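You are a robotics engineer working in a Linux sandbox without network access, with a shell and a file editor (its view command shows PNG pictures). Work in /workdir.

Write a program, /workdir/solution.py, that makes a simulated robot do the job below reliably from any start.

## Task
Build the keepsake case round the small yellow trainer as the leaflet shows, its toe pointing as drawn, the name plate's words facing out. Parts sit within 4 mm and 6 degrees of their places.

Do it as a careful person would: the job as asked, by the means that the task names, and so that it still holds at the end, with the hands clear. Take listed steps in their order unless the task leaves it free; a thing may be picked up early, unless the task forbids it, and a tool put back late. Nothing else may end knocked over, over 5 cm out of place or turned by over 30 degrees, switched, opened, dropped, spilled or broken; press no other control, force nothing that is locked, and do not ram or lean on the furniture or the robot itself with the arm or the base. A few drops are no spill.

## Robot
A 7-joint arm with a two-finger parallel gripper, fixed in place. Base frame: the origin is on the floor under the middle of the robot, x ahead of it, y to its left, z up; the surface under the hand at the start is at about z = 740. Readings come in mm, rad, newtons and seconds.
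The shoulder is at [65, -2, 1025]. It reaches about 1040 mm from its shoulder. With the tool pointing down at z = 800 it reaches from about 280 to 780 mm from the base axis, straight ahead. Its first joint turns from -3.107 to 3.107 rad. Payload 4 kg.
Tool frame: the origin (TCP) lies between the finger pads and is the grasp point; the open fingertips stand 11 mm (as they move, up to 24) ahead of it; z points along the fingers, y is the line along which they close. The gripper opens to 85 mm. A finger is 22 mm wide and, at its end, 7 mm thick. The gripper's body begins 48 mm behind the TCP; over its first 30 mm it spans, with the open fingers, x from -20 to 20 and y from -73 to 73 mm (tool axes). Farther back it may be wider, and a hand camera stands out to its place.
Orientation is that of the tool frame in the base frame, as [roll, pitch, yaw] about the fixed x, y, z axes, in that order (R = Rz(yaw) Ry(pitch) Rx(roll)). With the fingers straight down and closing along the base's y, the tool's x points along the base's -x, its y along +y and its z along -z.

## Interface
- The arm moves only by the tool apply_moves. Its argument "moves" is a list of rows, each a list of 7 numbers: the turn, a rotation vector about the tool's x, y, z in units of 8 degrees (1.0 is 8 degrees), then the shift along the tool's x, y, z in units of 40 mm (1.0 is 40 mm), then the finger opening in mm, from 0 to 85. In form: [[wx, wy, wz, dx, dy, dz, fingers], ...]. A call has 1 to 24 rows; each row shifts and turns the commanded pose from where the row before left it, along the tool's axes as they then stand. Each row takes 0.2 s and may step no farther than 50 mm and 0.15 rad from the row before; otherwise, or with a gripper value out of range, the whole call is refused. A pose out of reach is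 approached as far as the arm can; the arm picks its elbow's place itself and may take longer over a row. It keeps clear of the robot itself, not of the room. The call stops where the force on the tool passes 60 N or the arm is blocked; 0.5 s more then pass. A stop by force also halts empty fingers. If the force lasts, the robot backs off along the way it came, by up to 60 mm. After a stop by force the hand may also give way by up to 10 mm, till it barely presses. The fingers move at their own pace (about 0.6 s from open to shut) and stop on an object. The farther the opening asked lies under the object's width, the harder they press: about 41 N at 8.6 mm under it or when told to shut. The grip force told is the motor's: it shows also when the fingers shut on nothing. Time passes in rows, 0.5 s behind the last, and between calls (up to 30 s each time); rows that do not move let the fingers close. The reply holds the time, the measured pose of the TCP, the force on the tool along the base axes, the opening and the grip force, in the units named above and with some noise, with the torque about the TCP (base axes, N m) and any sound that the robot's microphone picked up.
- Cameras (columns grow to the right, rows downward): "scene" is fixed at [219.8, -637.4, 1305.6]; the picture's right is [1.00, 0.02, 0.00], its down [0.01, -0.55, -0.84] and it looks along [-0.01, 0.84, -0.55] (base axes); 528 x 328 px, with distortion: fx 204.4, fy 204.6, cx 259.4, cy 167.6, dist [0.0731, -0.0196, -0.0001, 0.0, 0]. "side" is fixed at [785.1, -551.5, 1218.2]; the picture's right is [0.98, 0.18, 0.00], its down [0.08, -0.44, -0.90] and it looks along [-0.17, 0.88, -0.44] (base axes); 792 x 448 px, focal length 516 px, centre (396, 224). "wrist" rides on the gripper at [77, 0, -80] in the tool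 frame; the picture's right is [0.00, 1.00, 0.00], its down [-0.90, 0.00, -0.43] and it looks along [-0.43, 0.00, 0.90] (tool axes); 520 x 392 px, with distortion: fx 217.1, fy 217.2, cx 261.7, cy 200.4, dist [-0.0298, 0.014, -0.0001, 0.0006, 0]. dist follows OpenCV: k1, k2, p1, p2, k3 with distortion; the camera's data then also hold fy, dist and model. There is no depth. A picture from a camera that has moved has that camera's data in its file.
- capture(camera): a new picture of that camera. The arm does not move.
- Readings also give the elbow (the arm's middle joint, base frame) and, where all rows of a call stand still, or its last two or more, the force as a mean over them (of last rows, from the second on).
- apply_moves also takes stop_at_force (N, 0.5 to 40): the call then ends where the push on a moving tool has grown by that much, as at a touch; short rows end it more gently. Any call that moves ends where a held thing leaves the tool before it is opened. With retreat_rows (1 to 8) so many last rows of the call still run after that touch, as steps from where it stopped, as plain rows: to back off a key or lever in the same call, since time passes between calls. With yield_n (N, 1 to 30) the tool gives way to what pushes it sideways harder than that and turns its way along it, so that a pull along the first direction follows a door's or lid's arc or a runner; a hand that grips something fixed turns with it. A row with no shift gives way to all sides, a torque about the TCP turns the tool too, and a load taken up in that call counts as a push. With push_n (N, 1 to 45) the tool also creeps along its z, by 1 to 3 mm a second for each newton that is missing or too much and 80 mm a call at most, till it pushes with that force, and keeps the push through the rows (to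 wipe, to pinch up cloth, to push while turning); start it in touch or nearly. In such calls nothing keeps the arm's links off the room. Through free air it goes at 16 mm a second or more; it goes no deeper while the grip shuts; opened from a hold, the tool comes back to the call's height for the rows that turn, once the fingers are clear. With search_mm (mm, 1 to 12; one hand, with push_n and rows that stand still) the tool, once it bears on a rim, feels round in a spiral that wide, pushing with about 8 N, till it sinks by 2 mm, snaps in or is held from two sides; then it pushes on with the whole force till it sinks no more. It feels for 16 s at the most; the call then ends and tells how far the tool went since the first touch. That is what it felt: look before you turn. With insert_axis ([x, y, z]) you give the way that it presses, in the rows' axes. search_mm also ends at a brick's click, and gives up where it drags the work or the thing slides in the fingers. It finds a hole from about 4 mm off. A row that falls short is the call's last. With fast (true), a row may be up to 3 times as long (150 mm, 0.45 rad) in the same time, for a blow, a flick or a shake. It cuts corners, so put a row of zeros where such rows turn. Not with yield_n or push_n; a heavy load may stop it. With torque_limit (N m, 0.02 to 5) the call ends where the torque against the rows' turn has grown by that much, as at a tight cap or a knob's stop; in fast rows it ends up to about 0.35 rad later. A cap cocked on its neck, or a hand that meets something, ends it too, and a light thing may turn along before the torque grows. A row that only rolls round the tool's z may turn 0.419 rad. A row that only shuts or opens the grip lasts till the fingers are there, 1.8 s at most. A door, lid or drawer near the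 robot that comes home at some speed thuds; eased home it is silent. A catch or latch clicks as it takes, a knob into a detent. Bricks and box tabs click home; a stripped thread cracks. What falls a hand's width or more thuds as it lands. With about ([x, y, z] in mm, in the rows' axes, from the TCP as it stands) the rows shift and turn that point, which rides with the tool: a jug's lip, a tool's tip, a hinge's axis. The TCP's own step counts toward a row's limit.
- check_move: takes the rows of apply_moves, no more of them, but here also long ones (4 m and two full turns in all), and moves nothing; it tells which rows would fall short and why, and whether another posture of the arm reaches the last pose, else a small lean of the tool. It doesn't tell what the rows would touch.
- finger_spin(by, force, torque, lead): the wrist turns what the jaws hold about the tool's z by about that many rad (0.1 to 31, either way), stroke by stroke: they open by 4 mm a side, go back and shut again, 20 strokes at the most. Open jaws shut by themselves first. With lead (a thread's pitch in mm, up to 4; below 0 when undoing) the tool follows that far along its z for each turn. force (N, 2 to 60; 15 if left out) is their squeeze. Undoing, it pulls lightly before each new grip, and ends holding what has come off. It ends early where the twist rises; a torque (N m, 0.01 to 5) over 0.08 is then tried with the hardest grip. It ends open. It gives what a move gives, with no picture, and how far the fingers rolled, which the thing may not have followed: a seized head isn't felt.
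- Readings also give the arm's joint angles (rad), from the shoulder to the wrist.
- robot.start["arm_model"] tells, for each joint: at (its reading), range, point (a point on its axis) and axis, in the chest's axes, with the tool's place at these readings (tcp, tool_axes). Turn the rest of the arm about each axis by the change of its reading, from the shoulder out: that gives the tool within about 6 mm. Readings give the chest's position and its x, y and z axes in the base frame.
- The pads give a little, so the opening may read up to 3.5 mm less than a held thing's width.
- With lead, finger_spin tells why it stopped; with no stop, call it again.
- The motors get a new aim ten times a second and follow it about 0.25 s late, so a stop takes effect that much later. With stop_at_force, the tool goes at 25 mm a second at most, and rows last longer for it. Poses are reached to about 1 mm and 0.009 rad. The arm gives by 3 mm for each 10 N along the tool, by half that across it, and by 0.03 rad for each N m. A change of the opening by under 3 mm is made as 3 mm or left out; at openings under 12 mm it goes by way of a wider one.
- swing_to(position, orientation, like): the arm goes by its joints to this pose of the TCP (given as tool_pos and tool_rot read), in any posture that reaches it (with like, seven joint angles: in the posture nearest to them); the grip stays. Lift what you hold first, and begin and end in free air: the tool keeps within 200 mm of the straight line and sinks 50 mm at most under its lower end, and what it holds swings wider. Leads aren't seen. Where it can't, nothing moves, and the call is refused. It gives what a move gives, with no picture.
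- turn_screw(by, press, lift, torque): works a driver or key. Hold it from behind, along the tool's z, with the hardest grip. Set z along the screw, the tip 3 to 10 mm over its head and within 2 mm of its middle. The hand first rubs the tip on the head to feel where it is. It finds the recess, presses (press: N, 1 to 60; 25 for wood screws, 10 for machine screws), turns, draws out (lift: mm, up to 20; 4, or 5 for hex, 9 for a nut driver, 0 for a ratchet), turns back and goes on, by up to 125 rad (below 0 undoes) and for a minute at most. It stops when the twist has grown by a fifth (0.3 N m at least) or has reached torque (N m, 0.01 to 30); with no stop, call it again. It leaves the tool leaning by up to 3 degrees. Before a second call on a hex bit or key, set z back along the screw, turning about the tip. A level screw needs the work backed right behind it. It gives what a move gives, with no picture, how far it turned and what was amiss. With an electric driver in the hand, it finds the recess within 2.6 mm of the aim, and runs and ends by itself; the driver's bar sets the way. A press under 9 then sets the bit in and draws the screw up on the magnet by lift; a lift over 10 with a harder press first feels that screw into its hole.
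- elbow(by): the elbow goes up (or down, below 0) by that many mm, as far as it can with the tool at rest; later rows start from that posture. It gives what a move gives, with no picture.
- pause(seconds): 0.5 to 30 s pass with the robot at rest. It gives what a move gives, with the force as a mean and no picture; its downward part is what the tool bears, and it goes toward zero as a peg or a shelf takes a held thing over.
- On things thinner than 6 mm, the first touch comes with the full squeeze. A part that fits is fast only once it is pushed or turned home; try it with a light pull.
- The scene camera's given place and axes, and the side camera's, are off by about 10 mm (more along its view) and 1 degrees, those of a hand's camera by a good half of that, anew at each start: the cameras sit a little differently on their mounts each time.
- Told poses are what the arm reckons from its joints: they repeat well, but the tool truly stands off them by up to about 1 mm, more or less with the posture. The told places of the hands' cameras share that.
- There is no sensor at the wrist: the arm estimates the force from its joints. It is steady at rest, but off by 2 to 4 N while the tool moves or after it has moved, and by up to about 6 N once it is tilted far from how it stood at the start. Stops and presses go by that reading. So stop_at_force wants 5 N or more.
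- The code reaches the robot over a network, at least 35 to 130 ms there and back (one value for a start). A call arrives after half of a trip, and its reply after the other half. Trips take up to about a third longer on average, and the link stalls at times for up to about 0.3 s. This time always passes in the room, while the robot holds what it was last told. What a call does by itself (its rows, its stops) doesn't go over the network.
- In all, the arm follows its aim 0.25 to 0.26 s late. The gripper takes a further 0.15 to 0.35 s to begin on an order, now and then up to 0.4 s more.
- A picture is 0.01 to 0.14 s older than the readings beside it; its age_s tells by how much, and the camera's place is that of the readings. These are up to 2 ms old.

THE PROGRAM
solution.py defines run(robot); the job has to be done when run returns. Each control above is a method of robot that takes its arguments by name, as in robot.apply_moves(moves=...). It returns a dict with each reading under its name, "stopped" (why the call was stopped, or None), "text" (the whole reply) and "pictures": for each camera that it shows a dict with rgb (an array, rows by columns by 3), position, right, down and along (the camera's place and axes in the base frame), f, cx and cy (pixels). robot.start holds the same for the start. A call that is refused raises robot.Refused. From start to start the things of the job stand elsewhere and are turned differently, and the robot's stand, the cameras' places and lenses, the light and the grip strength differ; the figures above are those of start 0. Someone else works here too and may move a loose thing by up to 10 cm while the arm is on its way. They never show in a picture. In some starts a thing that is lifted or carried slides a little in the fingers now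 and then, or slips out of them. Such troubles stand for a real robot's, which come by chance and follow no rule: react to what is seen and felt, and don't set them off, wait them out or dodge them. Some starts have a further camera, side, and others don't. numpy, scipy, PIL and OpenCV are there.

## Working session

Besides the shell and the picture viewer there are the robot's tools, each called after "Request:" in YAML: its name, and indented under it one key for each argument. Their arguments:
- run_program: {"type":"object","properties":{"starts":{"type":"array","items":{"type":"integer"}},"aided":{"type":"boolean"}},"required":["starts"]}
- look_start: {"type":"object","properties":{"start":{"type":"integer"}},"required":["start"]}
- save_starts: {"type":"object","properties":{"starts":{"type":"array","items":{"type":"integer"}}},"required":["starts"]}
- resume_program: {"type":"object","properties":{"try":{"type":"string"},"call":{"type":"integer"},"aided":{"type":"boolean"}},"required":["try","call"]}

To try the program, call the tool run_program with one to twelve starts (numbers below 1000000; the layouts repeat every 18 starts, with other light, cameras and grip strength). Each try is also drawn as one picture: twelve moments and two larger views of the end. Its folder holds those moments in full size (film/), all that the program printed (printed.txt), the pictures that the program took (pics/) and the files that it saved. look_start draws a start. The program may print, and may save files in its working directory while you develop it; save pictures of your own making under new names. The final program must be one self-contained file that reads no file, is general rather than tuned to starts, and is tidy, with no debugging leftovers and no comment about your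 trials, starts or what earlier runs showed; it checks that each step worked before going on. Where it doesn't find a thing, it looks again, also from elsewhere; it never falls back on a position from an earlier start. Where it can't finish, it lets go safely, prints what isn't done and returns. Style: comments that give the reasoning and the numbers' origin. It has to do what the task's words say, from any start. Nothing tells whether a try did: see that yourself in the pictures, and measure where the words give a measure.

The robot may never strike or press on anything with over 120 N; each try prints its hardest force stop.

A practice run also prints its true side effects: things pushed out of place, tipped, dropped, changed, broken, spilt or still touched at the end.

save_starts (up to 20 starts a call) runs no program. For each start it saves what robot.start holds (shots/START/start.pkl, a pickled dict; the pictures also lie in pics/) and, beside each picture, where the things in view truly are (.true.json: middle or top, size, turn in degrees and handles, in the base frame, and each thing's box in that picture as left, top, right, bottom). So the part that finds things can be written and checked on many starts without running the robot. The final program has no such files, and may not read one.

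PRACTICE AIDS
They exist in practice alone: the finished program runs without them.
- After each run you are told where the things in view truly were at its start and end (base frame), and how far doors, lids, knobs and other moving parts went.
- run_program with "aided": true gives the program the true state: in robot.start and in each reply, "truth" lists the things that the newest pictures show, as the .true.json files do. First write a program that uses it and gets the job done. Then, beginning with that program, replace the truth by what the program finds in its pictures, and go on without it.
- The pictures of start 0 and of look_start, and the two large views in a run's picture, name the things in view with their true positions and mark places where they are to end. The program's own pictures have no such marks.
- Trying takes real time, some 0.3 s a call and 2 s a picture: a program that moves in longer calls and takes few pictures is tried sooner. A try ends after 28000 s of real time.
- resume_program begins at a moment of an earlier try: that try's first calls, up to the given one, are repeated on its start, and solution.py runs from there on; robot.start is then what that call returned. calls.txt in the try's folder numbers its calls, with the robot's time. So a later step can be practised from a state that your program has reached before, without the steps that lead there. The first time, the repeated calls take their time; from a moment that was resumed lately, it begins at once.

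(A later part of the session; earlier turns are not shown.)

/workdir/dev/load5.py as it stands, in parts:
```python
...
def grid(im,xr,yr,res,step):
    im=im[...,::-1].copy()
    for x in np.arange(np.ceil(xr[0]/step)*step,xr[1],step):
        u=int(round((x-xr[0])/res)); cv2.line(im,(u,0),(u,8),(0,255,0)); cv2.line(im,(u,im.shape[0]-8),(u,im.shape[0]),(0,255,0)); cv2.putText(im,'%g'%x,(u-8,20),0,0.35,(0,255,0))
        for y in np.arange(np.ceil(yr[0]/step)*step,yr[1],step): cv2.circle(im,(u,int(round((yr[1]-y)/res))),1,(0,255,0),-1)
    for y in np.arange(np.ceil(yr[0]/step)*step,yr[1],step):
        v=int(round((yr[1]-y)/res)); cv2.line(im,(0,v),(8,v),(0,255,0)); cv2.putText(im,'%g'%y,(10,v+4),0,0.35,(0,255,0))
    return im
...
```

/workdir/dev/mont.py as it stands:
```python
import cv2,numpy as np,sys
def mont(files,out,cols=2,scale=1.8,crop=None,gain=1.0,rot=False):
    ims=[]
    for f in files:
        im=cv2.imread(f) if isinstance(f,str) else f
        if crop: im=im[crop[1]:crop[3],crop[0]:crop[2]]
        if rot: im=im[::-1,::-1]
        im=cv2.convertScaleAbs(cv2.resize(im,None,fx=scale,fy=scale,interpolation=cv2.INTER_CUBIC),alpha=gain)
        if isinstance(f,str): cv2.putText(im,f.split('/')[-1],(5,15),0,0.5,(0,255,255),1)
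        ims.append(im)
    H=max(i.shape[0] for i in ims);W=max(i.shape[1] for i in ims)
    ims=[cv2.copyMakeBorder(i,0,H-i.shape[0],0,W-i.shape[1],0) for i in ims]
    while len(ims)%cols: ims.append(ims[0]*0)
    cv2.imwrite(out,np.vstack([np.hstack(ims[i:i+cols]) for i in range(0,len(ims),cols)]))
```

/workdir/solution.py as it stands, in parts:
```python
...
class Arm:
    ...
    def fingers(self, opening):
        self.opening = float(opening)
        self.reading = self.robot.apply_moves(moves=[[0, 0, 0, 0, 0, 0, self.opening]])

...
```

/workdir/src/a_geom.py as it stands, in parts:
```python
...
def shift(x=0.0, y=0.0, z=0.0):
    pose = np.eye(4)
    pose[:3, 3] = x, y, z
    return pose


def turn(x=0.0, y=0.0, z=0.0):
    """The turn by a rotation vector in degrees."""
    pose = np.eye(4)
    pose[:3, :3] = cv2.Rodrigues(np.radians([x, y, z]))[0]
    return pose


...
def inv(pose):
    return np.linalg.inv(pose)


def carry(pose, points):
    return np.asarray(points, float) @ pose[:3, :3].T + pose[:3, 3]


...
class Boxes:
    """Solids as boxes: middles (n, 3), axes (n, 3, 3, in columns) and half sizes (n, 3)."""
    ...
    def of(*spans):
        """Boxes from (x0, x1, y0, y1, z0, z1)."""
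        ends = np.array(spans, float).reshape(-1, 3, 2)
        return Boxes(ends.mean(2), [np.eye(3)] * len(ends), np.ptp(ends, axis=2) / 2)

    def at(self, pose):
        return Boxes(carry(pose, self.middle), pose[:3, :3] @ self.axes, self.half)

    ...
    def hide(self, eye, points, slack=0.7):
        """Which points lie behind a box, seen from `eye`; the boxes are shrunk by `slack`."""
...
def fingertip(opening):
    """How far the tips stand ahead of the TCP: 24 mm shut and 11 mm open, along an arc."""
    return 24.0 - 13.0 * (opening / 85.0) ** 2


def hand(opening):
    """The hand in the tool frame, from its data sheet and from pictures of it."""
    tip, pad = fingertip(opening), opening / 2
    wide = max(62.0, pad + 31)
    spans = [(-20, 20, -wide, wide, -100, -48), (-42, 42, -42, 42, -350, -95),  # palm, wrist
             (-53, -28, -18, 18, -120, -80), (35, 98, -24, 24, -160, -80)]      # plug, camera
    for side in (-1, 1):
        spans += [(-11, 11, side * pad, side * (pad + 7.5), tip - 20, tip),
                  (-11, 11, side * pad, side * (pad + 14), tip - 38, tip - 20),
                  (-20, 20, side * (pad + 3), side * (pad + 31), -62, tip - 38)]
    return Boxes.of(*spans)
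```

```bash
cd /workdir && grep -v -E "^(clock|tool_|wrist_f|mean f|ft_t|finger_|joint an|elbow|chest)" runs/011_start1/printed.txt | cut -c1-170 | head -150
```

```text
wall pre       t=12.9 p [228.1 446.8 899.7] err [-0.08  0.21  0.3   0.09 -0.11 -0.13] F [ 0.5 -1.3  1.1] gap 29.6 None  q7 -0.36 q3 -0.02
at             t=15.4 p [228.5 446.6 854.9] err [ 0.03  0.64  0.1   0.09 -0.11 -0.13] F [ 0.3 -1.7  1.3] gap 29.6 None  q7 -0.36 q3 -0.02
grip           t=18.0 p [228.5 446.6 855.1] err [ 0.03  0.64 -0.1  -0.02  0.   -0.13] F [-1.1 -1.5  2.4] gap 3.9 None  q7 -0.36 q3 -0.02
lift           t=19.8 p [228.3 446.5 885.6] err [-0.18  0.56 -0.6   0.09 -0.   -0.13] F [ 0.6 -0.8 -0.9] gap 3.9 None  q7 -0.36 q3 -0.02
hover          t=25.8 p [425.8 274.  874.4] err [-0.11 -0.04  0.6  -0.09 -0.11 -0.12] F [-0.2 -1.6 -1.7] gap 3.9 None  q7 -0.26 q3 0.00
hover2         t=28.0 p [426.  274.1 867.1] err [ 0.11 -0.05 -0.1  -0.09 -0.17 -0.12] F [-1.2 -1.5 -0.2] gap 3.9 None  q7 -0.26 q3 0.00
down 14        t=28.9 p [425.9 274.3 863.7] err [  0.09  -0.28 -13.7   -0.09  -0.17  -0.12] F [-1.5 -0.3  0.7] gap 3.9 None  q7 -0.26 q3 0.00
down 11        t=29.8 p [425.8 274.5 861.8] err [  0.07  -0.5  -11.8    0.09  -0.11  -0.12] F [-2.2  0.4  3.1] gap 3.9 None  q7 -0.25 q3 0.00
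down 8         t=30.6 p [425.3 274.3 858. ] err [-0.46 -0.5  -8.    0.21 -0.29 -0.12] F [-1.9  0.1 -0.2] gap 3.9 None  q7 -0.25 q3 -0.00
down 5         t=31.4 p [425.9 274.4 855.4] err [ 0.13 -0.37 -5.4   0.09 -0.23 -0.12] F [-2.6 -0.3  0.1] gap 3.9 None  q7 -0.26 q3 -0.00
down 2         t=32.2 p [425.7 274.6 852.3] err [ 0.02 -0.63 -2.3   0.02 -0.17 -0.12] F [-1.8 -1.1  1. ] gap 3.9 None  q7 -0.26 q3 0.00
down -1        t=33.0 p [425.5 274.8 849.9] err [-0.09 -0.89  0.1   0.02 -0.17 -0.12] F [-0.7 -0.9  2.3] gap 3.9 None  q7 -0.26 q3 0.00
down -3        t=33.9 p [425.5 274.7 849.9] err [-0.13 -0.8   0.1   0.09 -0.17 -0.12] F [-1.2 -0.6  6.2] gap 3.9 None  q7 -0.26 q3 0.00
down -3        t=34.7 p [425.5 274.7 849.9] err [-0.13 -0.8   0.1   0.09 -0.17 -0.12] F [-1.4 -0.6  6.3] gap 3.9 None  q7 -0.26 q3 0.00
rest           t=35.8 p [425.5 274.7 849.9] err [-0.13 -0.8   0.1   0.09 -0.17 -0.12] F [-1.1 -0.6  6.4] gap 3.9 None  q7 -0.26 q3 0.00
open           t=37.8 p [425.4 274.8 849.8] err [-0.18 -0.93  0.2   0.02 -0.17 -0.12] F [-0.6 -1.4  0.3] gap 30.0 None  q7 -0.26 q3 0.00
up             t=39.8 p [425.7 273.7 896.9] err [-0.32  0.21  0.1   0.02 -0.06 -0.12] F [ 0.1 -1.   0. ] gap 30.0 None  q7 -0.26 q3 -0.00
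post1 pre      t=47.0 p [543.   -4.9 901.3] err [-0.06 -0.08  0.7  -0.21 -0.11  0.01] F [ 0.  -1.1  0.1] gap 40.2 None  q7 -0.63 q3 0.01
at             t=49.5 p [543.4  -5.  857. ] err [ 0.32 -0.24  0.   -0.21 -0.11  0.01] F [-0.3 -1.5 -0.5] gap 40.2 None  q7 -0.63 q3 0.01
grip           t=52.1 p [543.4  -5.  856.9] err [ 0.32 -0.24  0.1  -0.09 -0.    0.01] F [-0.2 -1.7 -0.4] gap 17.9 None  q7 -0.63 q3 0.01
lift           t=54.0 p [542.3  -4.7 886.5] err [-0.74  0.18  0.5  -0.21 -0.    0.01] F [ 0.4 -1.   0.2] gap 17.9 None  q7 -0.63 q3 0.01
hover          t=60.4 p [358.2 138.7 876.5] err [-0.26  0.33  0.5  -0.02 -0.11 -0.01] F [ 0.3 -1.4  0.1] gap 17.9 None  q7 -0.07 q3 -0.03
hover2         t=62.5 p [358.5 138.8 869.5] err [ 0.05  0.34 -0.5  -0.02 -0.11 -0.01] F [-0.3 -0.5 -0.4] gap 17.9 None  q7 -0.07 q3 -0.03
down 14        t=63.6 p [357.6 139.  865.6] err [ -0.71  -0.18 -13.6   -0.02  -0.11  -0.01] F [-1.   0.2  0.8] gap 17.9 None  q7 -0.07 q3 -0.03
down 11        t=64.5 p [358.5 139.2 863.6] err [  0.2   -0.03 -11.6   -0.02  -0.     0.11] F [-0.5 -0.7  1.8] gap 17.9 None  q7 -0.07 q3 -0.03
down 8         t=65.3 p [358.4 139.4 860.2] err [ 0.18 -0.25 -8.2   0.09  0.06  0.05] F [ 0.5  0.5 -0.8] gap 17.9 None  q7 -0.07 q3 -0.03
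down 5         t=66.1 p [358.5 139.4 856.8] err [ 0.28 -0.21 -4.8   0.02 -0.   -0.06] F [-0.2  0.7 -0.6] gap 17.9 None  q7 -0.07 q3 -0.03
down 2         t=67.0 p [358.8 139.7 854.6] err [ 0.67 -0.38 -2.6   0.02  0.    0.05] F [-0.5  1.8 -0.1] gap 17.9 None  q7 -0.07 q3 -0.03
down -1        t=67.8 p [358.7 139.6 852.2] err [ 0.54 -0.32 -0.2  -0.03 -0.11  0.05] F [-0.4 -0.7  2.2] gap 17.9 None  q7 -0.07 q3 -0.03
down -3        t=68.6 p [358.8 139.4 852.2] err [ 0.55 -0.1  -0.2   0.09 -0.   -0.01] F [-1.3  0.   7.9] gap 17.9 None  q7 -0.07 q3 -0.03
down -3        t=69.4 p [358.8 139.4 852.2] err [ 0.55 -0.1  -0.2   0.09 -0.   -0.01] F [-1.5  0.2  7.9] gap 17.9 None  q7 -0.07 q3 -0.03
rest           t=70.5 p [358.8 139.4 852.2] err [ 0.55 -0.1  -0.2   0.09 -0.   -0.01] F [-1.4  0.   7.7] gap 17.9 None  q7 -0.07 q3 -0.03
open           t=72.3 p [358.7 139.5 852.2] err [ 0.5  -0.23 -0.2  -0.03 -0.    0.05] F [-0.9 -1.3  0.2] gap 40.2 None  q7 -0.07 q3 -0.03
up             t=74.3 p [358.6 139.1 899.4] err [ 0.26  0.1  -0.4   0.03  0.11  0.05] F [ 1.  -0.8 -0.2] gap 40.2 None  q7 -0.07 q3 -0.04
post2 pre      t=81.4 p [590.9 -40.8 901.4] err [-0.2  -0.1   0.6  -0.21  0.   -0.1 ] F [ 0.6 -0.9  0.9] gap 40.2 None  q7 -0.56 q3 0.01
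at             t=84.0 p [591.  -40.9 856.9] err [-0.06 -0.08  0.1  -0.21  0.   -0.1 ] F [ 0.6 -1.3  0.9] gap 40.2 None  q7 -0.56 q3 0.01
grip           t=86.5 p [591.  -40.8 857. ] err [-0.12 -0.16  0.   -0.09  0.   -0.1 ] F [ 0.6 -1.3  1. ] gap 17.9 None  q7 -0.56 q3 0.01
lift           t=88.2 p [590.5 -41.  887.1] err [-0.4   0.3  -0.1  -0.21  0.   -0.1 ] F [-0.7 -2.   0.5] gap 17.9 None  q7 -0.56 q3 0.01
hover          t=98.7 p [568.3 223.6 877.2] err [ 0.16  0.34 -0.2  -0.09 -0.23  0.21] F [ 0.5 -1.4 -1. ] gap 17.9 None  q7 1.50 q3 -0.05
hover2         t=100.8 p [568.1 223.3 869. ] err [-0.04  0.04  0.    0.03 -0.34  0.21] F [ 0.6 -0.7 -1. ] gap 17.9 None  q7 1.51 q3 -0.04
down 14        t=101.9 p [568.  223.7 865.3] err [  0.37   0.1  -13.3    0.03  -0.34   0.21] F [-1.4 -1.1 -0.3] gap 17.9 None  q7 1.51 q3 -0.04
down 11        t=102.7 p [568.3 223.8 865. ] err [  0.35   0.42 -13.    -0.09  -0.34   0.21] F [-1.  -1.2  2.9] gap 17.9 None  q7 1.51 q3 -0.04
down 8         t=103.5 p [568.5 224.  865. ] err [  0.46   0.68 -13.     0.03  -0.34   0.21] F [-2.5 -2.1  8.5] gap 17.9 None  q7 1.51 q3 -0.04
down 5         t=104.3 p [568.3 223.9 865. ] err [  0.44   0.45 -13.    -0.09  -0.34   0.21] F [-3.  -1.9 13.4] gap 17.9 None  q7 1.51 q3 -0.04
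down 2         t=105.2 p [568.5 224.1 864.9] err [  0.55   0.71 -12.9   -0.09  -0.34   0.21] F [-4.2 -2.  18.4] gap 17.9 None  q7 1.51 q3 -0.04
down -1        t=106.0 p [568.7 223.9 865. ] err [  0.29   0.82 -13.    -0.21  -0.4    0.21] F [-5.4 -2.4 23.1] gap 17.9 None  q7 1.51 q3 -0.04
down -3        t=106.8 p [568.9 224.  865. ] err [  0.31   1.05 -13.    -0.21  -0.4    0.21] F [-5.8 -2.9 26.2] gap 17.9 None  q7 1.51 q3 -0.04
down -3        t=107.7 p [569.1 224.1 865. ] err [  0.33   1.27 -13.    -0.21  -0.4    0.21] F [-5.9 -2.8 26.2] gap 17.9 None  q7 1.51 q3 -0.04
rest           t=108.8 p [569.4 224.3 864.9] err [  0.4    1.62 -12.9   -0.21  -0.4    0.21] F [-5.9 -2.8 25.9] gap 17.9 None  q7 1.51 q3 -0.04
open           t=110.8 p [569.4 224.1 864.9] err [  0.22   1.55 -12.9   -0.21  -0.4    0.21] F [-0.8  0.2  1.7] gap 40.2 None  q7 1.51 q3 -0.04
up             t=112.8 p [567.8 223.3 899.2] err [ 0.07 -0.23 -0.2   0.09 -0.06  0.21] F [-1.4 -1.   0.6] gap 40.2 None  q7 1.51 q3 -0.05
shoe pre       t=124.7 p [599.4  19.6 861.3] err [-0.26  0.08  0.7  -0.02 -0.11  0.01] F [-0.4  0.1  0.3] gap 24.2 None  q7 -0.66 q3 0.03
at             t=127.3 p [599.4  19.5 816.9] err [-0.2   0.16  0.1  -0.02 -0.11  0.01] F [ 0.  -0.6  0. ] gap 24.2 None  q7 -0.67 q3 0.01
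grip           t=129.7 p [599.5  19.7 816.6] err [-0.25 -0.06  0.4  -0.09 -0.    0.01] F [-0.4  0.2 -0.4] gap 7.0 None  q7 -0.67 q3 0.01
lift           t=131.4 p [599.9  19.4 847.4] err [ 0.25 -0.06 -0.4   0.03  0.    0.01] F [-0.3 -1.5 -0.3] gap 7.0 None  q7 -0.67 q3 0.01
hover          t=139.7 p [373.2 199.2 856. ] err [-0.23 -0.2   0.5  -0.03 -0.11  0.18] F [-0.3 -2.1 -0.3] gap 7.0 None  q7 -1.76 q3 -0.01
hover2         t=141.8 p [372.8 198.9 848.9] err [-0.1   0.28 -0.4  -0.03 -0.11  0.18] F [-0.9 -1.2  0. ] gap 7.0 None  q7 -1.76 q3 -0.01
down 16        t=142.9 p [372.8 198.9 845.3] err [ -0.1    0.28 -15.8   -0.03  -0.11   0.18] F [-0.2 -0.6 -1.1] gap 7.0 None  q7 -1.76 q3 -0.01
down 13        t=143.7 p [372.5 198.8 842.9] err [ -0.12   0.6  -13.4   -0.03  -0.11   0.18] F [-1.   0.  -0.5] gap 7.0 None  q7 -1.76 q3 -0.01
down 10        t=144.5 p [372.9 198.8 839.5] err [  0.03   0.23 -10.    -0.03  -0.11   0.18] F [-0.5 -1.5  0. ] gap 7.0 None  q7 -1.76 q3 -0.01
down 7         t=145.4 p [372.8 198.8 836.4] err [-0.    0.32 -6.9  -0.03 -0.11  0.18] F [ 0.8 -0.8 -1.5] gap 7.0 None  q7 -1.76 q3 -0.01
down 4         t=146.2 p [373.1 199.  833.9] err [-0.08 -0.03 -4.4  -0.03 -0.11  0.18] F [ 1.  -1.9 -0.2] gap 7.0 None  q7 -1.76 q3 -0.01
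down 1         t=147.0 p [372.8 199.  830.4] err [-0.19  0.24 -0.9  -0.03 -0.11  0.18] F [-0.9 -0.6 -0.4] gap 7.0 None  q7 -1.76 q3 -0.01
down -2        t=147.8 p [373.3 199.2 828.3] err [-0.19 -0.3   1.2  -0.03 -0.11  0.18] F [-0.1 -1.8  0.4] gap 7.0 None  q7 -1.76 q3 -0.01
down -3        t=148.7 p [373.3 199.1 828.3] err [-0.1  -0.26  1.2  -0.03 -0.23  0.18] F [-0.4 -2.2  3.1] gap 7.0 None  q7 -1.76 q3 -0.01
rest           t=149.8 p [373.3 199.2 828.3] err [-0.19 -0.3   1.2  -0.03 -0.23  0.18] F [-0.4 -2.1  3. ] gap 7.0 None  q7 -1.76 q3 -0.01
open           t=151.1 p [373.1 199.2 826. ] err [-0.26 -0.11  3.5  -0.03 -0.23  0.18] F [-1.1 -1.6  0.1] gap 24.6 None  q7 -1.76 q3 -0.01
up             t=153.1 p [373.1 198.7 876.6] err [ 0.2   0.08 -0.1   0.09 -0.23  0.18] F [-0.2 -0.1 -1.2] gap 24.6 None  q7 -1.75 q3 -0.00
short1 pre     t=164.0 p [287.  302.2 881.7] err [ 0.06 -0.42  0.3  -0.09 -0.    0.21] F [-2.1 -0.5  0.1] gap 20.3 None  q7 -0.09 q3 -0.02
at             t=166.6 p [287.  302.  836.7] err [-0.09 -0.29  0.3  -0.09 -0.11  0.27] F [-0.2 -2.4  0.6] gap 20.3 None  q7 -0.10 q3 -0.02
grip           t=169.2 p [287.  302.1 836.9] err [-0.02 -0.35  0.1  -0.09  0.   -0.19] F [-0.4 -2.1  0.5] gap 2.7 None  q7 -0.09 q3 -0.02
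lift           t=171.1 p [287.1 302.  867.3] err [-0.03 -0.21 -0.3  -0.09 -0.11 -0.19] F [ 0.3 -2.1  0.1] gap 2.7 None  q7 -0.09 q3 -0.03
hover          t=179.5 p [339.7 185.6 961.9] err [ 0.09  0.05  0.1  -0.21 -0.    0.21] F [-0.4 -0.4 -0.5] gap 2.7 None  q7 1.36 q3 0.00
hover2         t=181.6 p [340.  185.7 953.9] err [ 0.07  0.36  0.1  -0.21 -0.11  0.21] F [-0.2 -2.7 -0.5] gap 2.7 None  q7 1.36 q3 0.00
down 94        t=183.0 p [339.7 185.4 942. ] err [ -0.1   -0.03 -94.    -0.21  -0.11   0.21] F [ 0.9 -0.5  0.4] gap 2.7 None  q7 1.36 q3 0.00
down 82        t=184.2 p [339.5 185.4 930.1] err [ -0.02  -0.21 -82.1   -0.21  -0.11   0.21] F [-0.1 -1.6 -0.1] gap 2.7 None  q7 1.36 q3 -0.00
down 70        t=185.4 p [339.7 185.4 918.4] err [ -0.1   -0.03 -70.4   -0.21  -0.11   0.21] F [-0.1 -0.9  0.2] gap 2.7 None  q7 1.36 q3 -0.00
down 58        t=186.7 p [340.1 185.6 906.1] err [ -0.06   0.42 -58.1   -0.21  -0.11   0.21] F [ 0.4  1.2 -0.7] gap 2.7 None  q7 1.36 q3 -0.01
down 46        t=187.9 p [339.6 185.4 893.9] err [ -0.06  -0.12 -45.9   -0.21  -0.11   0.21] F [ 0.3 -0.1  0.5] gap 2.7 None  q7 1.36 q3 -0.01
down 34        t=189.1 p [340.1 185.6 882.2] err [ -0.06   0.42 -34.2   -0.21  -0.11   0.21] F [ 0.7 -0.5  0.6] gap 2.7 None  q7 1.36 q3 -0.01
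down 22        t=190.3 p [339.5 185.5 869.9] err [  0.07  -0.18 -21.9   -0.21  -0.11   0.21] F [ 1.3  0.1 -0.4] gap 2.7 None  q7 1.36 q3 -0.01
down 10        t=191.6 p [339.8 185.7 857.6] err [ 0.15  0.18 -9.6  -0.21 -0.11  0.21] F [-0.2 -0.6 -0.8] gap 2.7 None  q7 1.36 q3 -0.01
down -2        t=192.8 p [339.8 185.6 847.7] err [ 0.05  0.14  0.3  -0.21 -0.11  0.21] F [ 0.  -2.   5.3] gap 2.7 None  q7 1.35 q3 -0.01
down -3        t=193.7 p [340.2 185.7 847.7] err [-0.    0.55  0.3  -0.21 -0.11 -0.02] F [-1.1 -1.4 11.3] gap 2.7 None  q7 1.36 q3 -0.01
rest           t=194.8 p [340.3 185.7 847.7] err [-0.04  0.64  0.3  -0.21  0.   -0.02] F [-1.4 -0.7  8.1] gap 2.7 None  q7 1.36 q3 -0.01
open           t=196.5 p [339.9 185.5 847.6] err [-0.08  0.2   0.4  -0.09 -0.    0.21] F [-0.3  0.1 -0.6] gap 19.9 None  q7 1.36 q3 -0.01
up             t=198.6 p [339.2 185.3 894.6] err [-0.   -0.53  0.4  -0.21 -0.    0.21] F [ 0.2 -1.   0.8] gap 19.9 None  q7 1.35 q3 -0.02
short2 pre     t=208.1 p [379.  406.9 881.5] err [-0.17 -0.22  0.5   0.09 -0.11 -0.02] F [-0.3 -0.2 -0.1] gap 19.9 None  q7 -0.06 q3 -0.02
at             t=210.6 p [379.2 406.5 836.6] err [-0.34  0.19  0.4   0.09 -0.17 -0.02] F [-0.4 -0.6  0.4] gap 19.9 None  q7 -0.06 q3 -0.02
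grip           t=213.0 p [379.2 406.5 836.9] err [-0.34  0.19  0.1   0.09 -0.11 -0.02] F [-0.2 -0.6  0.7] gap 2.7 None  q7 -0.06 q3 -0.02
lift           t=214.8 p [379.4 407.3 867.1] err [ 0.4  -0.19 -0.1   0.09 -0.11 -0.13] F [ 0.1 -1.3  0.3] gap 2.7 None  q7 -0.06 q3 -0.02
hover          t=223.0 p [549.8 269.5 962. ] err [-0.35  0.28  0.    0.02  0.11  0.21] F [ 0.2 -1.3  0.5] gap 2.7 None  q7 1.44 q3 -0.01
hover2         t=225.2 p [549.3 269.6 954.3] err [-0.07 -0.15 -0.3   0.02  0.11  0.21] F [ 0.  -0.6  0.4] gap 2.7 None  q7 1.44 q3 -0.02
down 94        t=226.5 p [549.8 269.5 941.4] err [ -0.35   0.28 -93.4    0.09   0.11   0.21] F [ 0.4 -1.6 -0.5] gap 2.7 None  q7 1.44 q3 -0.02
down 82        t=227.8 p [548.8 269.9 929.7] err [  0.39  -0.5  -81.7    0.02   0.11   0.21] F [ 0.8 -1.7  0.3] gap 2.7 None  q7 1.44 q3 -0.02
down 70        t=229.0 p [549.6 270.5 921. ] err [  0.65   0.47 -73.    -0.21   0.46   0.21] F [-1.  -1.1  5.5] gap 2.7 None  q7 1.44 q3 -0.02
down 58        t=230.4 p [549.2 270.7 920. ] err [  0.99   0.17 -72.    -0.43   0.63  -0.13] F [-0.8  0.1  3.8] gap 2.7 stopped in row 3: the force on the tool changed by
joints allow a turn about the tool's z of: [5.061, -2.269]
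stopped in row 3: the force on the tool changed by as much as was asked; the commanded pose now lies on the row's line, as far along as the tool got
rest           t=231.5 p [549.2 270.2 920.1] err [  0.52  -0.02 -72.1   -0.21   0.52  -0.13] F [-0.1  0.7  2.6] gap 2.7 None  q7 1.45 q3 -0.03
open           t=232.9 p [549.1 270.  919.1] err [  0.37  -0.18 -71.1    0.09   0.11  -0.02] F [-0.4 -0.8 -0.7] gap 19.9 None  q7 1.44 q3 -0.03
up             t=234.9 p [549.6 270.6 969.3] err [-0.25  0.33  0.7   0.47 -0.52  0.11] F [0.1 0.4 0.1] gap 19.9 None  q7 1.44 q3 -0.03
long pre       t=244.3 p [280.  400.4 881.8] err [-0.55  0.11  0.2  -0.09  0.17 -0.07] F [-0.6  0.   1.6] gap 19.9 None  q7 -0.23 q3 -0.02
at             t=246.8 p [280.1 401.  836.8] err [-0.03 -0.21  0.2  -0.09  0.11 -0.07] F [-1.4 -0.8  0.3] gap 19.9 None  q7 -0.23 q3 -0.02
grip           t=249.2 p [280.2 401.  837. ] err [ 0.04 -0.14  0.   -0.09  0.17 -0.07] F [-1.1 -0.8  0.2] gap 2.7 None  q7 -0.23 q3 -0.02
lift           t=250.9 p [280.3 401.  867.2] err [ 0.1  -0.06 -0.2  -0.09  0.17 -0.07] F [ 0.  -0.8 -1.8] gap 2.7 None  q7 -0.23 q3 -0.03
hover          t=256.6 p [463.6 181.  961.9] err [0.31 0.35 0.1  0.02 0.   0.16] F [-1.2 -0.4 -0.8] gap 2.7 None  q7 -0.04 q3 -0.00
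hover2         t=258.7 p [463.2 181.5 953.9] err [ 0.12 -0.26  0.1   0.02  0.    0.16] F [ 1.5 -0.9  0.9] gap 2.7 None  q7 -0.04 q3 -0.00
down 94        t=260.1 p [463.2 181.  942. ] err [ -0.06   0.2  -94.     0.02   0.     0.28] F [-0.9 -1.3 -1.3] gap 2.7 None  q7 -0.04 q3 -0.00
down 82        t=261.3 p [463.5 181.5 930. ] err [  0.4   -0.15 -82.     0.02   0.     0.16] F [-0.6 -0.6 -0.1] gap 2.7 None  q7 -0.04 q3 -0.00
down 70        t=262.5 p [462.8 181.6 917.5] err [ -0.21  -0.5  -69.5    0.02   0.     0.16] F [-0.6  0.5 -1.2] gap 2.7 None  q7 -0.04 q3 -0.00
down 58        t=263.8 p [462.8 181.6 905.4] err [ -0.21  -0.5  -57.4    0.02   0.     0.16] F [-0.1 -0.7  0.6] gap 2.7 None  q7 -0.04 q3 -0.00
down 46        t=265.0 p [463.3 181.3 894. ] err [  0.14  -0.04 -46.     0.02   0.     0.16] F [-0.2 -1.4  0.8] gap 2.7 None  q7 -0.04 q3 -0.00
down 34        t=266.2 p [463.3 181.2 881.9] err [  0.1    0.05 -33.9    0.02   0.     0.16] F [-1.5  0.2 -0.6] gap 2.7 None  q7 -0.04 q3 -0.00
down 22        t=267.4 p [463.2 181.2 869.6] err [  0.01   0.02 -21.6    0.02   0.     0.16] F [-0.3 -1.6  0.4] gap 2.7 None  q7 -0.04 q3 -0.01
down 10        t=268.7 p [463.4 181.3 857.6] err [ 0.23 -0.   -9.6   0.02  0.    0.16] F [ 0.5 -1.1  0.9] gap 2.7 None  q7 -0.04 q3 -0.01
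down -2        t=269.9 p [463.3 181.3 848.1] err [ 0.14 -0.04 -0.1   0.02  0.11  0.16] F [-0.9  0.7  7.5] gap 2.7 None  q7 -0.05 q3 -0.01
down -3        t=270.7 p [463.4 181.3 848. ] err [ 0.23 -0.    0.   -0.02  0.29  0.16] F [-2.6 -2.3  5.2] gap 2.7 None  q7 -0.05 q3 -0.01
rest           t=271.8 p [463.4 181.3 847.9] err [ 0.23 -0.    0.1  -0.09  0.4   0.28] F [-0.2 -2.5  8.7] gap 2.7 None  q7 -0.05 q3 -0.01
open           t=273.5 p [463.3 181.3 847.9] err [ 0.14 -0.04  0.1  -0.09  0.4   0.28] F [-0.2 -1.7  0.4] gap 19.9 None  q7 -0.05 q3 -0.01
up             t=275.6 p [463.1 181.5 894.6] err [ 0.03 -0.3   0.4   0.21  0.12  0.28] F [ 0.6 -1.9  0. ] gap 19.9 None  q7 -0.04 q3 -0.01
plate pre      t=287.0 p [535.  -65.3 829. ] err [ 0.24 -0.18 -0.04  0.02 -0.31 -0.09] F [ 0.3 -0.8  0.1] gap 76.4 None  q7 -1.77 q3 -0.00
at             t=289.5 p [535.  -64.7 783.7] err [-0.18  0.18  0.34  0.08  0.09 -0.09] F [-1.9 -1.4  0.3] gap 76.4 None  q7 -1.74 q3 -0.01
grip           t=292.1 p [534.7 -64.9 784.2] err [ 0.06  0.3  -0.21  0.08  0.09 -0.09] F [-1.8 -1.6  0.7] gap 60.1 None  q7 -1.74 q3 -0.01
lift           t=293.6 p [534.9 -64.9 803.8] err [ 0.02  0.14  0.2   0.17  0.09 -0.2 ] F [ 0.4 -0.7 -2. ] gap 60.1 None  q7 -1.75 q3 0.00
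hover          t=300.9 p [472.8 156.6 808.5] err [ 0.26  0.25  0.46 -0.21  0.09  0.  ] F [ 0.5 -0.3  0.5] gap 60.1 None  q7 -1.22 q3 0.01
hover2         t=303.0 p [473.1 157.  801. ] err [-0.09 -0.18  0.02 -0.09  0.09  0.  ] F [ 1.2 -0.1 -0.3] gap 60.1 None  q7 -1.21 q3 0.01
down 11        t=303.9 p [473.2 156.7 797.6] err [ -1.62  -0.16 -10.48  -0.2    0.09   0.06] F [-0.5  0.   0.2] gap 60.1 None  q7 -1.21 q3 0.01
down 8         t=304.8 p [473.2 157.1 795.2] err [-1.56 -0.31 -8.05 -0.21  0.09  0.  ] F [-0.1  1.   1. ] gap 60.1 None  q7 -1.21 q3 0.01
down 5         t=305.6 p [472.9 157.4 791.5] err [-1.31 -0.14 -4.34 -0.21 -0.03  0.  ] F [-0.6 -1.4  0.4] gap 60.1 None  q7 -1.20 q3 0.00
down 2         t=306.4 p [472.8 157.3 789. ] err [-0.82 -0.01 -1.89 -0.21  0.09  0.  ] F [-1.  -0.1  0.6] gap 60.1 None  q7 -1.20 q3 0.00
down -1        t=307.2 p [473.1 157.1 787.3] err [-0.23 -0.22 -0.26 -0.02  0.09  0.  ] F [-1.8  0.6  2.9] gap 60.1 None  q7 -1.20 q3 0.00
down -3        t=308.0 p [473.1 157.  787.2] err [-0.12 -0.18 -0.18  0.07  0.09 -0.11] F [-2.2  0.3  7.8] gap 60.1 None  q7 -1.20 q3 0.00
down -3        t=308.8 p [473.2 157.1 787.2] err [-0.17 -0.31 -0.17 -0.04  0.09 -0.11] F [-2.2 -0.3  8.6] gap 60.1 None  q7 -1.20 q3 0.00
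rest           t=309.9 p [473.2 157.1 787.2] err [-0.17 -0.31 -0.17 -0.02  0.03  0.  ] F [-2.   0.   7.1] gap 60.1 None  q7 -1.20 q3 0.00
open           t=311.7 p [473.1 157.  787.3] err [-0.14 -0.18 -0.28 -0.09  0.09  0.  ] F [ 0.3  0.4 -0.6] gap 76.8 None  q7 -1.20 q3 0.00
up             t=313.7 p [473.  156.8 833.6] err [ 0.13 -0.01  0.38 -0.09  0.09  0.  ] F [0.2 0.2 0.3] gap 76.8 None  q7 -1.23 q3 0.02
lid pre        t=325.3 p [804.3 -52.4 835.1] err [-1.03  0.26  0.58  0.36 -0.   -0.11] F [-0.1 -2.1  0.1] gap 39.8 None  q7 0.38 q3 -0.03
at             t=327.9 p [804.6 -51.8 790.7] err [-0.44 -0.27  0.16  0.36 -0.   -0.11] F [ 0.4  0.  -0.8] gap 39.8 None  q7 0.39 q3 -0.04
grip           t=330.6 p [804.8 -52.5 791.6] err [-0.07  0.45 -0.66  0.34  0.11 -0.05] F [-0.2 -0.3  0.9] gap 14.0 None  q7 0.39 q3 -0.04
lift           t=332.6 p [804.8 -51.9 821.7] err [ 0.07 -0.14 -0.72  0.19 -0.   -0.11] F [-0.3 -1.7 -2.6] gap 14.0 None  q7 0.38 q3 -0.03
hover          t=340.6 p [444.2 227.6 917.7] err [-0.41 -0.12  0.17 -0.2  -0.12 -0.01] F [ 0.3 -1.5 -1.7] gap 14.0 None  q7 -0.32 q3 0.01
hover2         t=342.7 p [445.  227.8 909.5] err [ 0.29 -0.01  0.64 -0.2  -0.12 -0.01] F [-0.4 -0.9 -0.2] gap 14.0 None  q7 -0.33 q3 0.01
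down 13        t=343.7 p [444.6 227.8 906.8] err [  4.49  -0.16 -11.99  -0.2   -0.12  -0.01] F [-2.  -1.2 -1.5] gap 14.0 None  q7 -0.33 q3 0.01
down 10        t=344.5 p [444.9 227.7 904.5] err [ 3.93  0.05 -9.74 -0.07  0.11  0.1 ] F [-1.  -2.  -1.7] gap 14.0 None  q7 -0.33 q3 0.01
down 7         t=345.3 p [444.9 228.  903.8] err [ 3.79 -0.23 -9.05  0.44  0.23  0.15] F [-1.7 -3.1  3.7] gap 14.0 None  q7 -0.32 q3 0.00
down 4         t=346.1 p [444.7 228.1 901.7] err [ 2.94 -0.4  -7.13  0.49  0.63  0.63] F [-2.2 -0.9  4.6] gap 14.0 None  q7 -0.33 q3 0.01
down 1         t=346.9 p [444.4 227.2 894.8] err [-0.    0.32 -0.85 -0.16 -0.12 -0.11] F [-0.4 -1.2 -1.7] gap 14.0 None  q7 -0.34 q3 0.02
down -2        t=347.8 p [445.2 227.7 894.4] err [ 0.74  0.16 -0.16 -0.28 -0.   -0.11] F [-0.5  0.5  1.8] gap 14.0 None  q7 -0.34 q3 0.02
down -3        t=348.6 p [445.  228.  894.3] err [ 0.63 -0.19 -0.09 -0.32 -0.   -0.01] F [-0.8 -1.1  4.4] gap 14.0 None  q7 -0.35 q3 0.03
```

View /workdir/runs/011_start1/film.png

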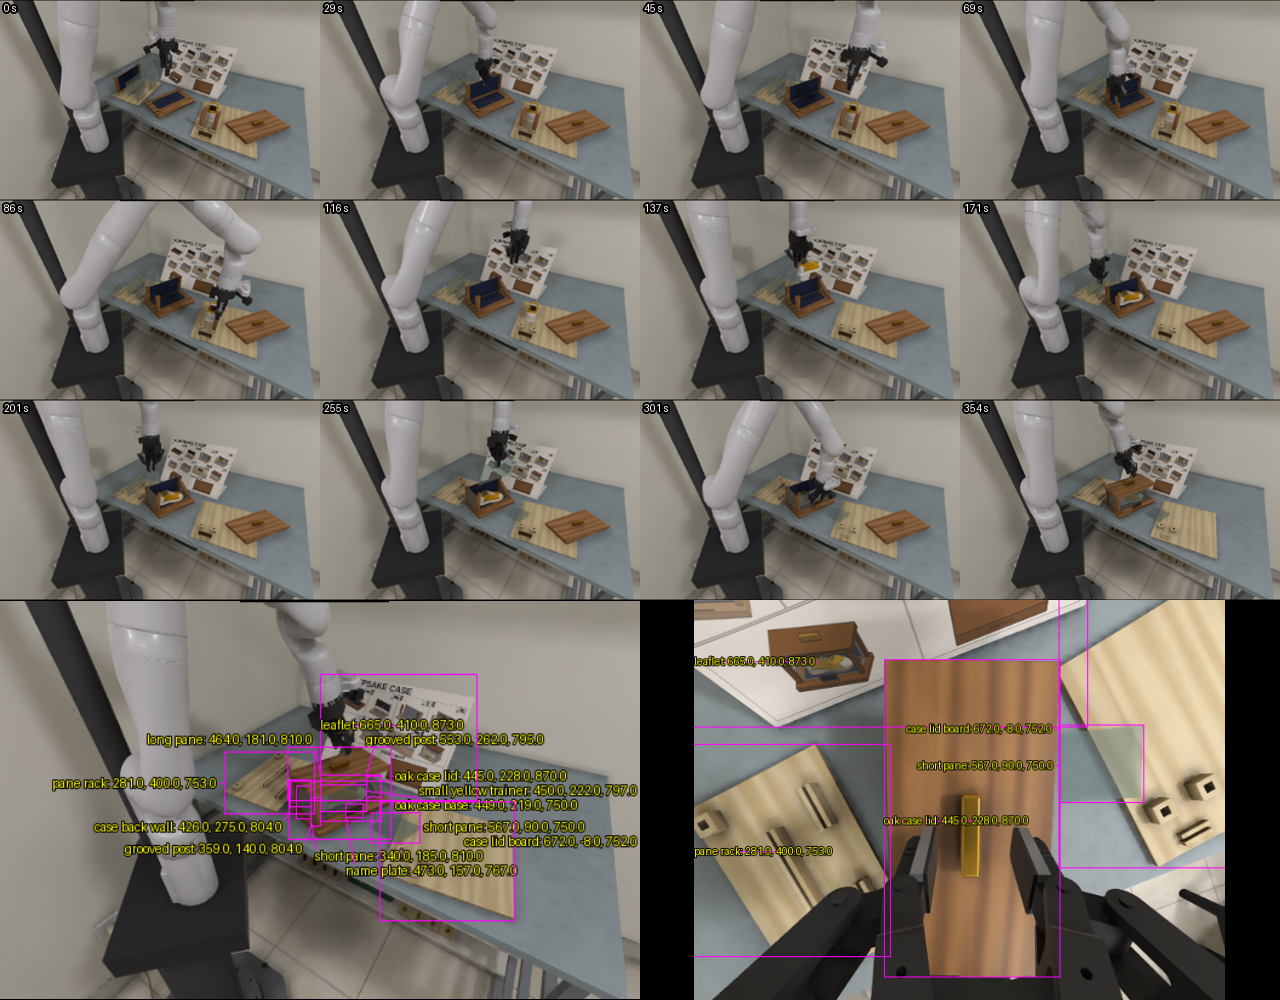

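```bash
cd /workdir
cat > src/c_see.py <<'E'

# --------------------------------------------------------------------------- pictures

class View:
    """A picture of the wrist camera, with the hand as it stood."""

    def __init__(self, picture, tool, opening):
        self.rgb = picture['rgb']
        self.tone = np.sqrt(self.rgb.astype(np.float32) + 4)  # evens out the grain of dark and light
        self.tool = tool
        self.told = shift(*picture['position'])
        axes = np.column_stack([picture['right'], picture['down'], picture['along']])
        self.told[:3, :3] = Rotation.from_matrix(axes).as_matrix()
        self.focal = np.array([picture['f'], picture.get('fy', picture['f'])])
        self.centre = np.array([picture['cx'], picture['cy']])
        self.dist = picture.get('dist', [0.0] * 5)
        self.fingers = fingers(opening).at(tool)

    def pixels(self, points, mount):
        """Where points (..., 3) show; `mount` is the camera's true pose in its told one."""
        local = carry(inv(self.told @ mount), points)
        depth = np.maximum(local[..., 2], 1.0)
        x, y = np.clip(local[..., 0] / depth, -2, 2), np.clip(local[..., 1] / depth, -2, 2)
        k1, k2, p1, p2, k3 = self.dist
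        r = x * x + y * y
        gain = 1 + r * (k1 + r * (k2 + r * k3))
        bent = [x * gain + 2 * p1 * x * y + p2 * (r + 2 * x * x),
                y * gain + p1 * (r + 2 * y * y) + 2 * p2 * x * y]
        return np.stack(bent, -1) * self.focal + self.centre

    def eye(self, mount):
        return (self.told @ mount)[:3, 3]

    def shows(self, points, mount):
        """Which points (n, 3) are in the picture and not behind the fingers."""
        pixels = self.pixels(points, mount)
        inside = ((pixels > 3) & (pixels < np.array(self.rgb.shape[1::-1]) - 4)).all(1)
        inside[inside] = ~self.fingers.hide(self.eye(mount), points[inside], slack=-1.5)
        return inside


def sample(image, pixels):
    """The image's values at pixels (rows, columns, 2), between the pixel centres too."""
    return cv2.remap(image, pixels.astype(np.float32), None, cv2.INTER_CUBIC,
                     borderMode=cv2.BORDER_REPLICATE)

E
python - <<'E'
import re
s=open('/workdir/src/a_geom.py').read()
i=s.index('def hand(opening)')
s=s[:i]+'''def fingers(opening):
    """The fingers, their links and the palm in the tool frame, measured in pictures of them."""
    tip, pad = fingertip(opening), opening / 2
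    wide = max(62.0, pad + 31)
    spans = [(-20, 20, -wide, wide, -100, -48)]
    for side in (-1, 1):
        spans += [(-11, 11, side * pad, side * (pad + 7.5), tip - 20, tip),
                  (-11, 11, side * pad, side * (pad + 14), tip - 38, tip - 20),
                  (-20, 20, side * (pad + 3), side * (pad + 31), -62, tip - 38)]
    return Boxes.of(*spans)


def hand(opening):
    """The fingers with what is behind them: the wrist, its plug and the camera."""
    return fingers(opening) + Boxes.of((-42, 42, -42, 42, -350, -95), (-53, -28, -18, 18, -120, -80),
                                       (35, 98, -24, 24, -160, -80))

'''
open('/workdir/src/a_geom.py','w').write(s)
E
cat > dev/off.py <<'E'
import sys,pickle,glob,os,numpy as np,cv2,time
sys.path.insert(0,'/workdir'); sys.path.insert(0,'/workdir/dev')
np.set_printoptions(precision=2,suppress=True,linewidth=200)
exec(''.join(open(f).read() for f in sorted(glob.glob('/workdir/src/[a-z]_*.py'))))
from mont import mont
def pose_of(r):
    p=shift(*r['tool_pos']); p[:3,:3]=Rotation.from_euler('xyz',r['tool_rot']).as_matrix(); return p
def load(run):
    log=pickle.load(open(f'/workdir/runs/{run}/log.pkl','rb')); V={}; truth={}
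    for k,r in log.items():
        if 'wrist' not in r['pictures']: continue
        V[k]=View(r['pictures']['wrist'],pose_of(r['last']),r['last']['finger_gap']); V[k].truth=r.get('truth')
    return V
E
cat > /tmp/t.py <<'E'
exec(open('/workdir/dev/off.py').read())
ims=[]
for s in (2,5,8,9,11,13):
    V=load(f'009_start{s}'); vs=[v for k,v in V.items() if k.startswith('survey')]
    xs=np.arange(0,1150,3.); ys=np.arange(850,-300,-3.)
    P=np.stack(np.broadcast_arrays(xs[None],ys[:,None],755.),-1); acc=np.zeros(P.shape); W=np.zeros(P.shape[:2])
    for v in vs:
        uv=v.pixels(P,np.eye(4)); ok=v.shows(P.reshape(-1,3),np.eye(4)).reshape(P.shape[:2])
        w=ok*np.exp(-((uv[...,0]-260)/80)**2); acc+=sample(v.rgb,uv)*w[...,None]; W+=w
    ims.append((acc/np.maximum(W,1e-12)[...,None]).astype(np.uint8)[...,::-1].copy())
print(V['survey70'].truth[:2])
mont(ims,'/tmp/a.png',cols=3,scale=1.35)
E
python /tmp/t.py
```

```text
[{'name': 'oak case base', 'centre': [461.0, 404.0, 750.0], 'size': [260.0, 155.0, 21.0], 'yaw': -51.0, 'tilt': 0, 'foot_top_z': [740.0, 761.0]}, {'name': 'case back wall', 'centre': [231.0, 684.0, 809.0], 'size': [244.0, 18.0, 115.0], 'yaw': 36.0, 'tilt': 0, 'foot_top_z': [752.0, 867.0]}]
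```

View /tmp/a.png

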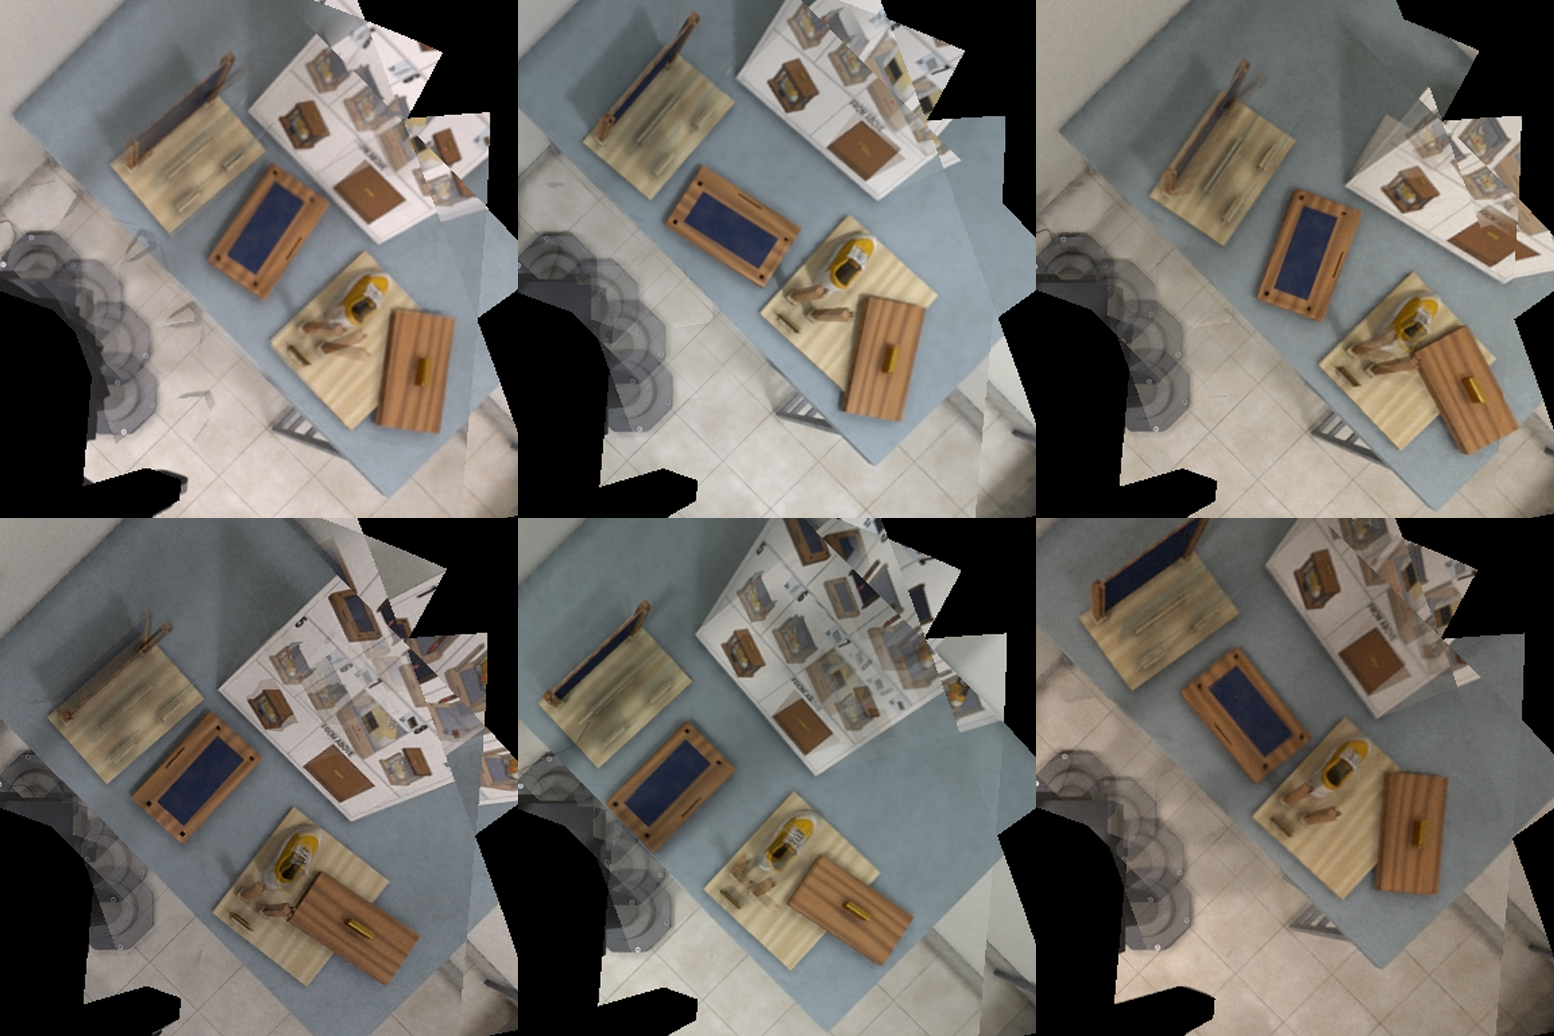

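```bash
cd /workdir && cat >> dev/off.py <<'E'
import json
def truth(s):
    T={}
    for f in glob.glob(f'/workdir/shots/{s}/**/*.true.json',recursive=True):
        d=json.load(open(f)); d=d if isinstance(d,list) else d.get('things',d)
        for t in d:
            L=T.setdefault(t['name'],[])
            if not any(u['centre']==t['centre'] for u in L): L.append(t)
    out={}
    P=lambda t,z: shift(t['centre'][0],t['centre'][1],z)@turn(z=t['yaw'])
    out['base']=P(T['oak case base'][0],760)@shift(y=10.6)
    out['wall']=P(T['case back wall'][0],867); out['rack']=out['wall']@shift(0,-70,-118)
    out['plate']=P(T['name plate'][0],779); out['board']=out['plate']@shift(75,128,-30)
    out['shoe']=P(T['small yellow trainer'][0],749); out['lid']=P(T['oak case lid'][0],T['oak case lid'][0]['centre'][2]+18)
    out['posts']=[P(t,867) for t in T['grooved post']]; out['shorts']=[P(t,849) for t in T['short pane']]; out['long']=P(T['long pane'][0],849)
    if 'leaflet' in T: out['leaflet']=P(T['leaflet'][0],740)
    return out
E
cat > /tmp/t.py <<'E'
exec(open('/workdir/dev/off.py').read())
import matplotlib; matplotlib.use('Agg'); import matplotlib.pyplot as plt
fig,ax=plt.subplots(2,3,figsize=(15,9))
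for a,s in zip(ax.ravel(),(2,5,8,9,11,13)):
    V=load(f'009_start{s}'); vs=[v for k,v in V.items() if k.startswith('survey')]; T=truth(s)
    L=np.concatenate([np.log(cv2.GaussianBlur(v.rgb,(0,0),0.8)[:230:2,::2].reshape(-1,3)+8.) for v in vs]); 
    C=np.concatenate([v.rgb[:230:2,::2].reshape(-1,3) for v in vs])
    a.scatter(L[:,0]-L[:,1],L[:,1]-L[:,2],c=np.clip(C/200,0,1),s=1); a.set_xlim(-.4,.6); a.set_ylim(-.7,1.3); a.grid(); a.set_title(s); a.set_facecolor('#9f9')
plt.tight_layout(); plt.savefig('/tmp/a.png',dpi=80)
E
python /tmp/t.py || echo nomatplotlib
```

```text
nomatplotlibTraceback (most recent call last):
  File "/tmp/t.py", line 2, in <module>
    import matplotlib; matplotlib.use('Agg'); import matplotlib.pyplot as plt
    ^^^^^^^^^^^^^^^^^
ModuleNotFoundError: No module named 'matplotlib'
```

```bash
cd /workdir && cat > /tmp/t.py <<'E'
exec(open('/workdir/dev/off.py').read())
ims=[]
for s in (2,5,8,9,11,13):
    V=load(f'009_start{s}'); vs=[v for k,v in V.items() if k.startswith('survey')]
    L=np.concatenate([np.log(cv2.GaussianBlur(v.rgb,(0,0),0.8)[:230,:].reshape(-1,3)+8.) for v in vs]); 
    C=np.concatenate([v.rgb[:230,:].reshape(-1,3) for v in vs])
    im=np.full((480,400,3),(160,255,160),np.uint8)
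    u=lambda a:np.clip(((a+.4)*400).astype(int),0,399); w=lambda b:np.clip(((1.3-b)*240).astype(int),0,479)
    for a in np.arange(-.4,.6,.2): im[:,u(np.array(a))]=0 if abs(a)<.01 else 120
    for b in np.arange(-.6,1.3,.2): im[w(np.array(b))]=0 if abs(b)<.01 else 120
    im[w(L[:,1]-L[:,2]),u(L[:,0]-L[:,1])]=C[:,::-1]; ims.append(im)
mont(ims,'/tmp/a.png',cols=3,scale=1)
# colours of wrist pictures in all 18 starts
for s in range(18):
    p=pickle.load(open(f'shots/{s}/start.pkl','rb'))['pictures']['wrist']['rgb']; L=np.log(p[:230].reshape(-1,3)+8.)
    a,b=L[:,0]-L[:,1],L[:,1]-L[:,2]; m=(a<-0.03)&(abs(b)<0.2); print(s,'%.2f'%m.mean(),np.median(a[m]).round(2),np.median(b[m]).round(2),np.median(p[:230].reshape(-1,3)[m],0),end=' | ')
E
python /tmp/t.py
```

```text
0 0.32 -0.07 0.01 [115. 125. 123.] | 1 0.23 -0.04 -0.03 [104. 109. 112.] | 2 0.32 -0.04 -0.04 [130. 137. 143.] | 3 0.28 -0.06 -0.02 [90. 97. 98.] | 4 0.22 -0.1 -0.02 [102. 113. 114.] | 5 0.22 -0.08 -0.05 [118. 130. 136.] | 6 0.18 -0.06 -0.06 [111.5 119.  127. ] | 7 0.19 -0.05 -0.04 [ 97. 103. 107.] | 8 0.04 -0.05 0.01 [109. 115. 114.] | 9 0.25 -0.05 -0.04 [ 97. 102. 106.] | 10 0.31 -0.06 -0.01 [116. 124. 126.] | 11 0.48 -0.09 -0.01 [108. 119. 120.] | 12 0.04 -0.04 0.06 [126. 132. 123.] | 13 0.03 -0.04 0.03 [89. 92. 89.] | 14 0.09 -0.03 0.02 [107. 111. 108.] | 15 0.25 -0.06 0.01 [109. 116. 115.] | 16 0.15 -0.04 0.07 [104. 109. 101.] | 17 0.42 -0.07 0.01 [118. 127. 126.] | 
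```

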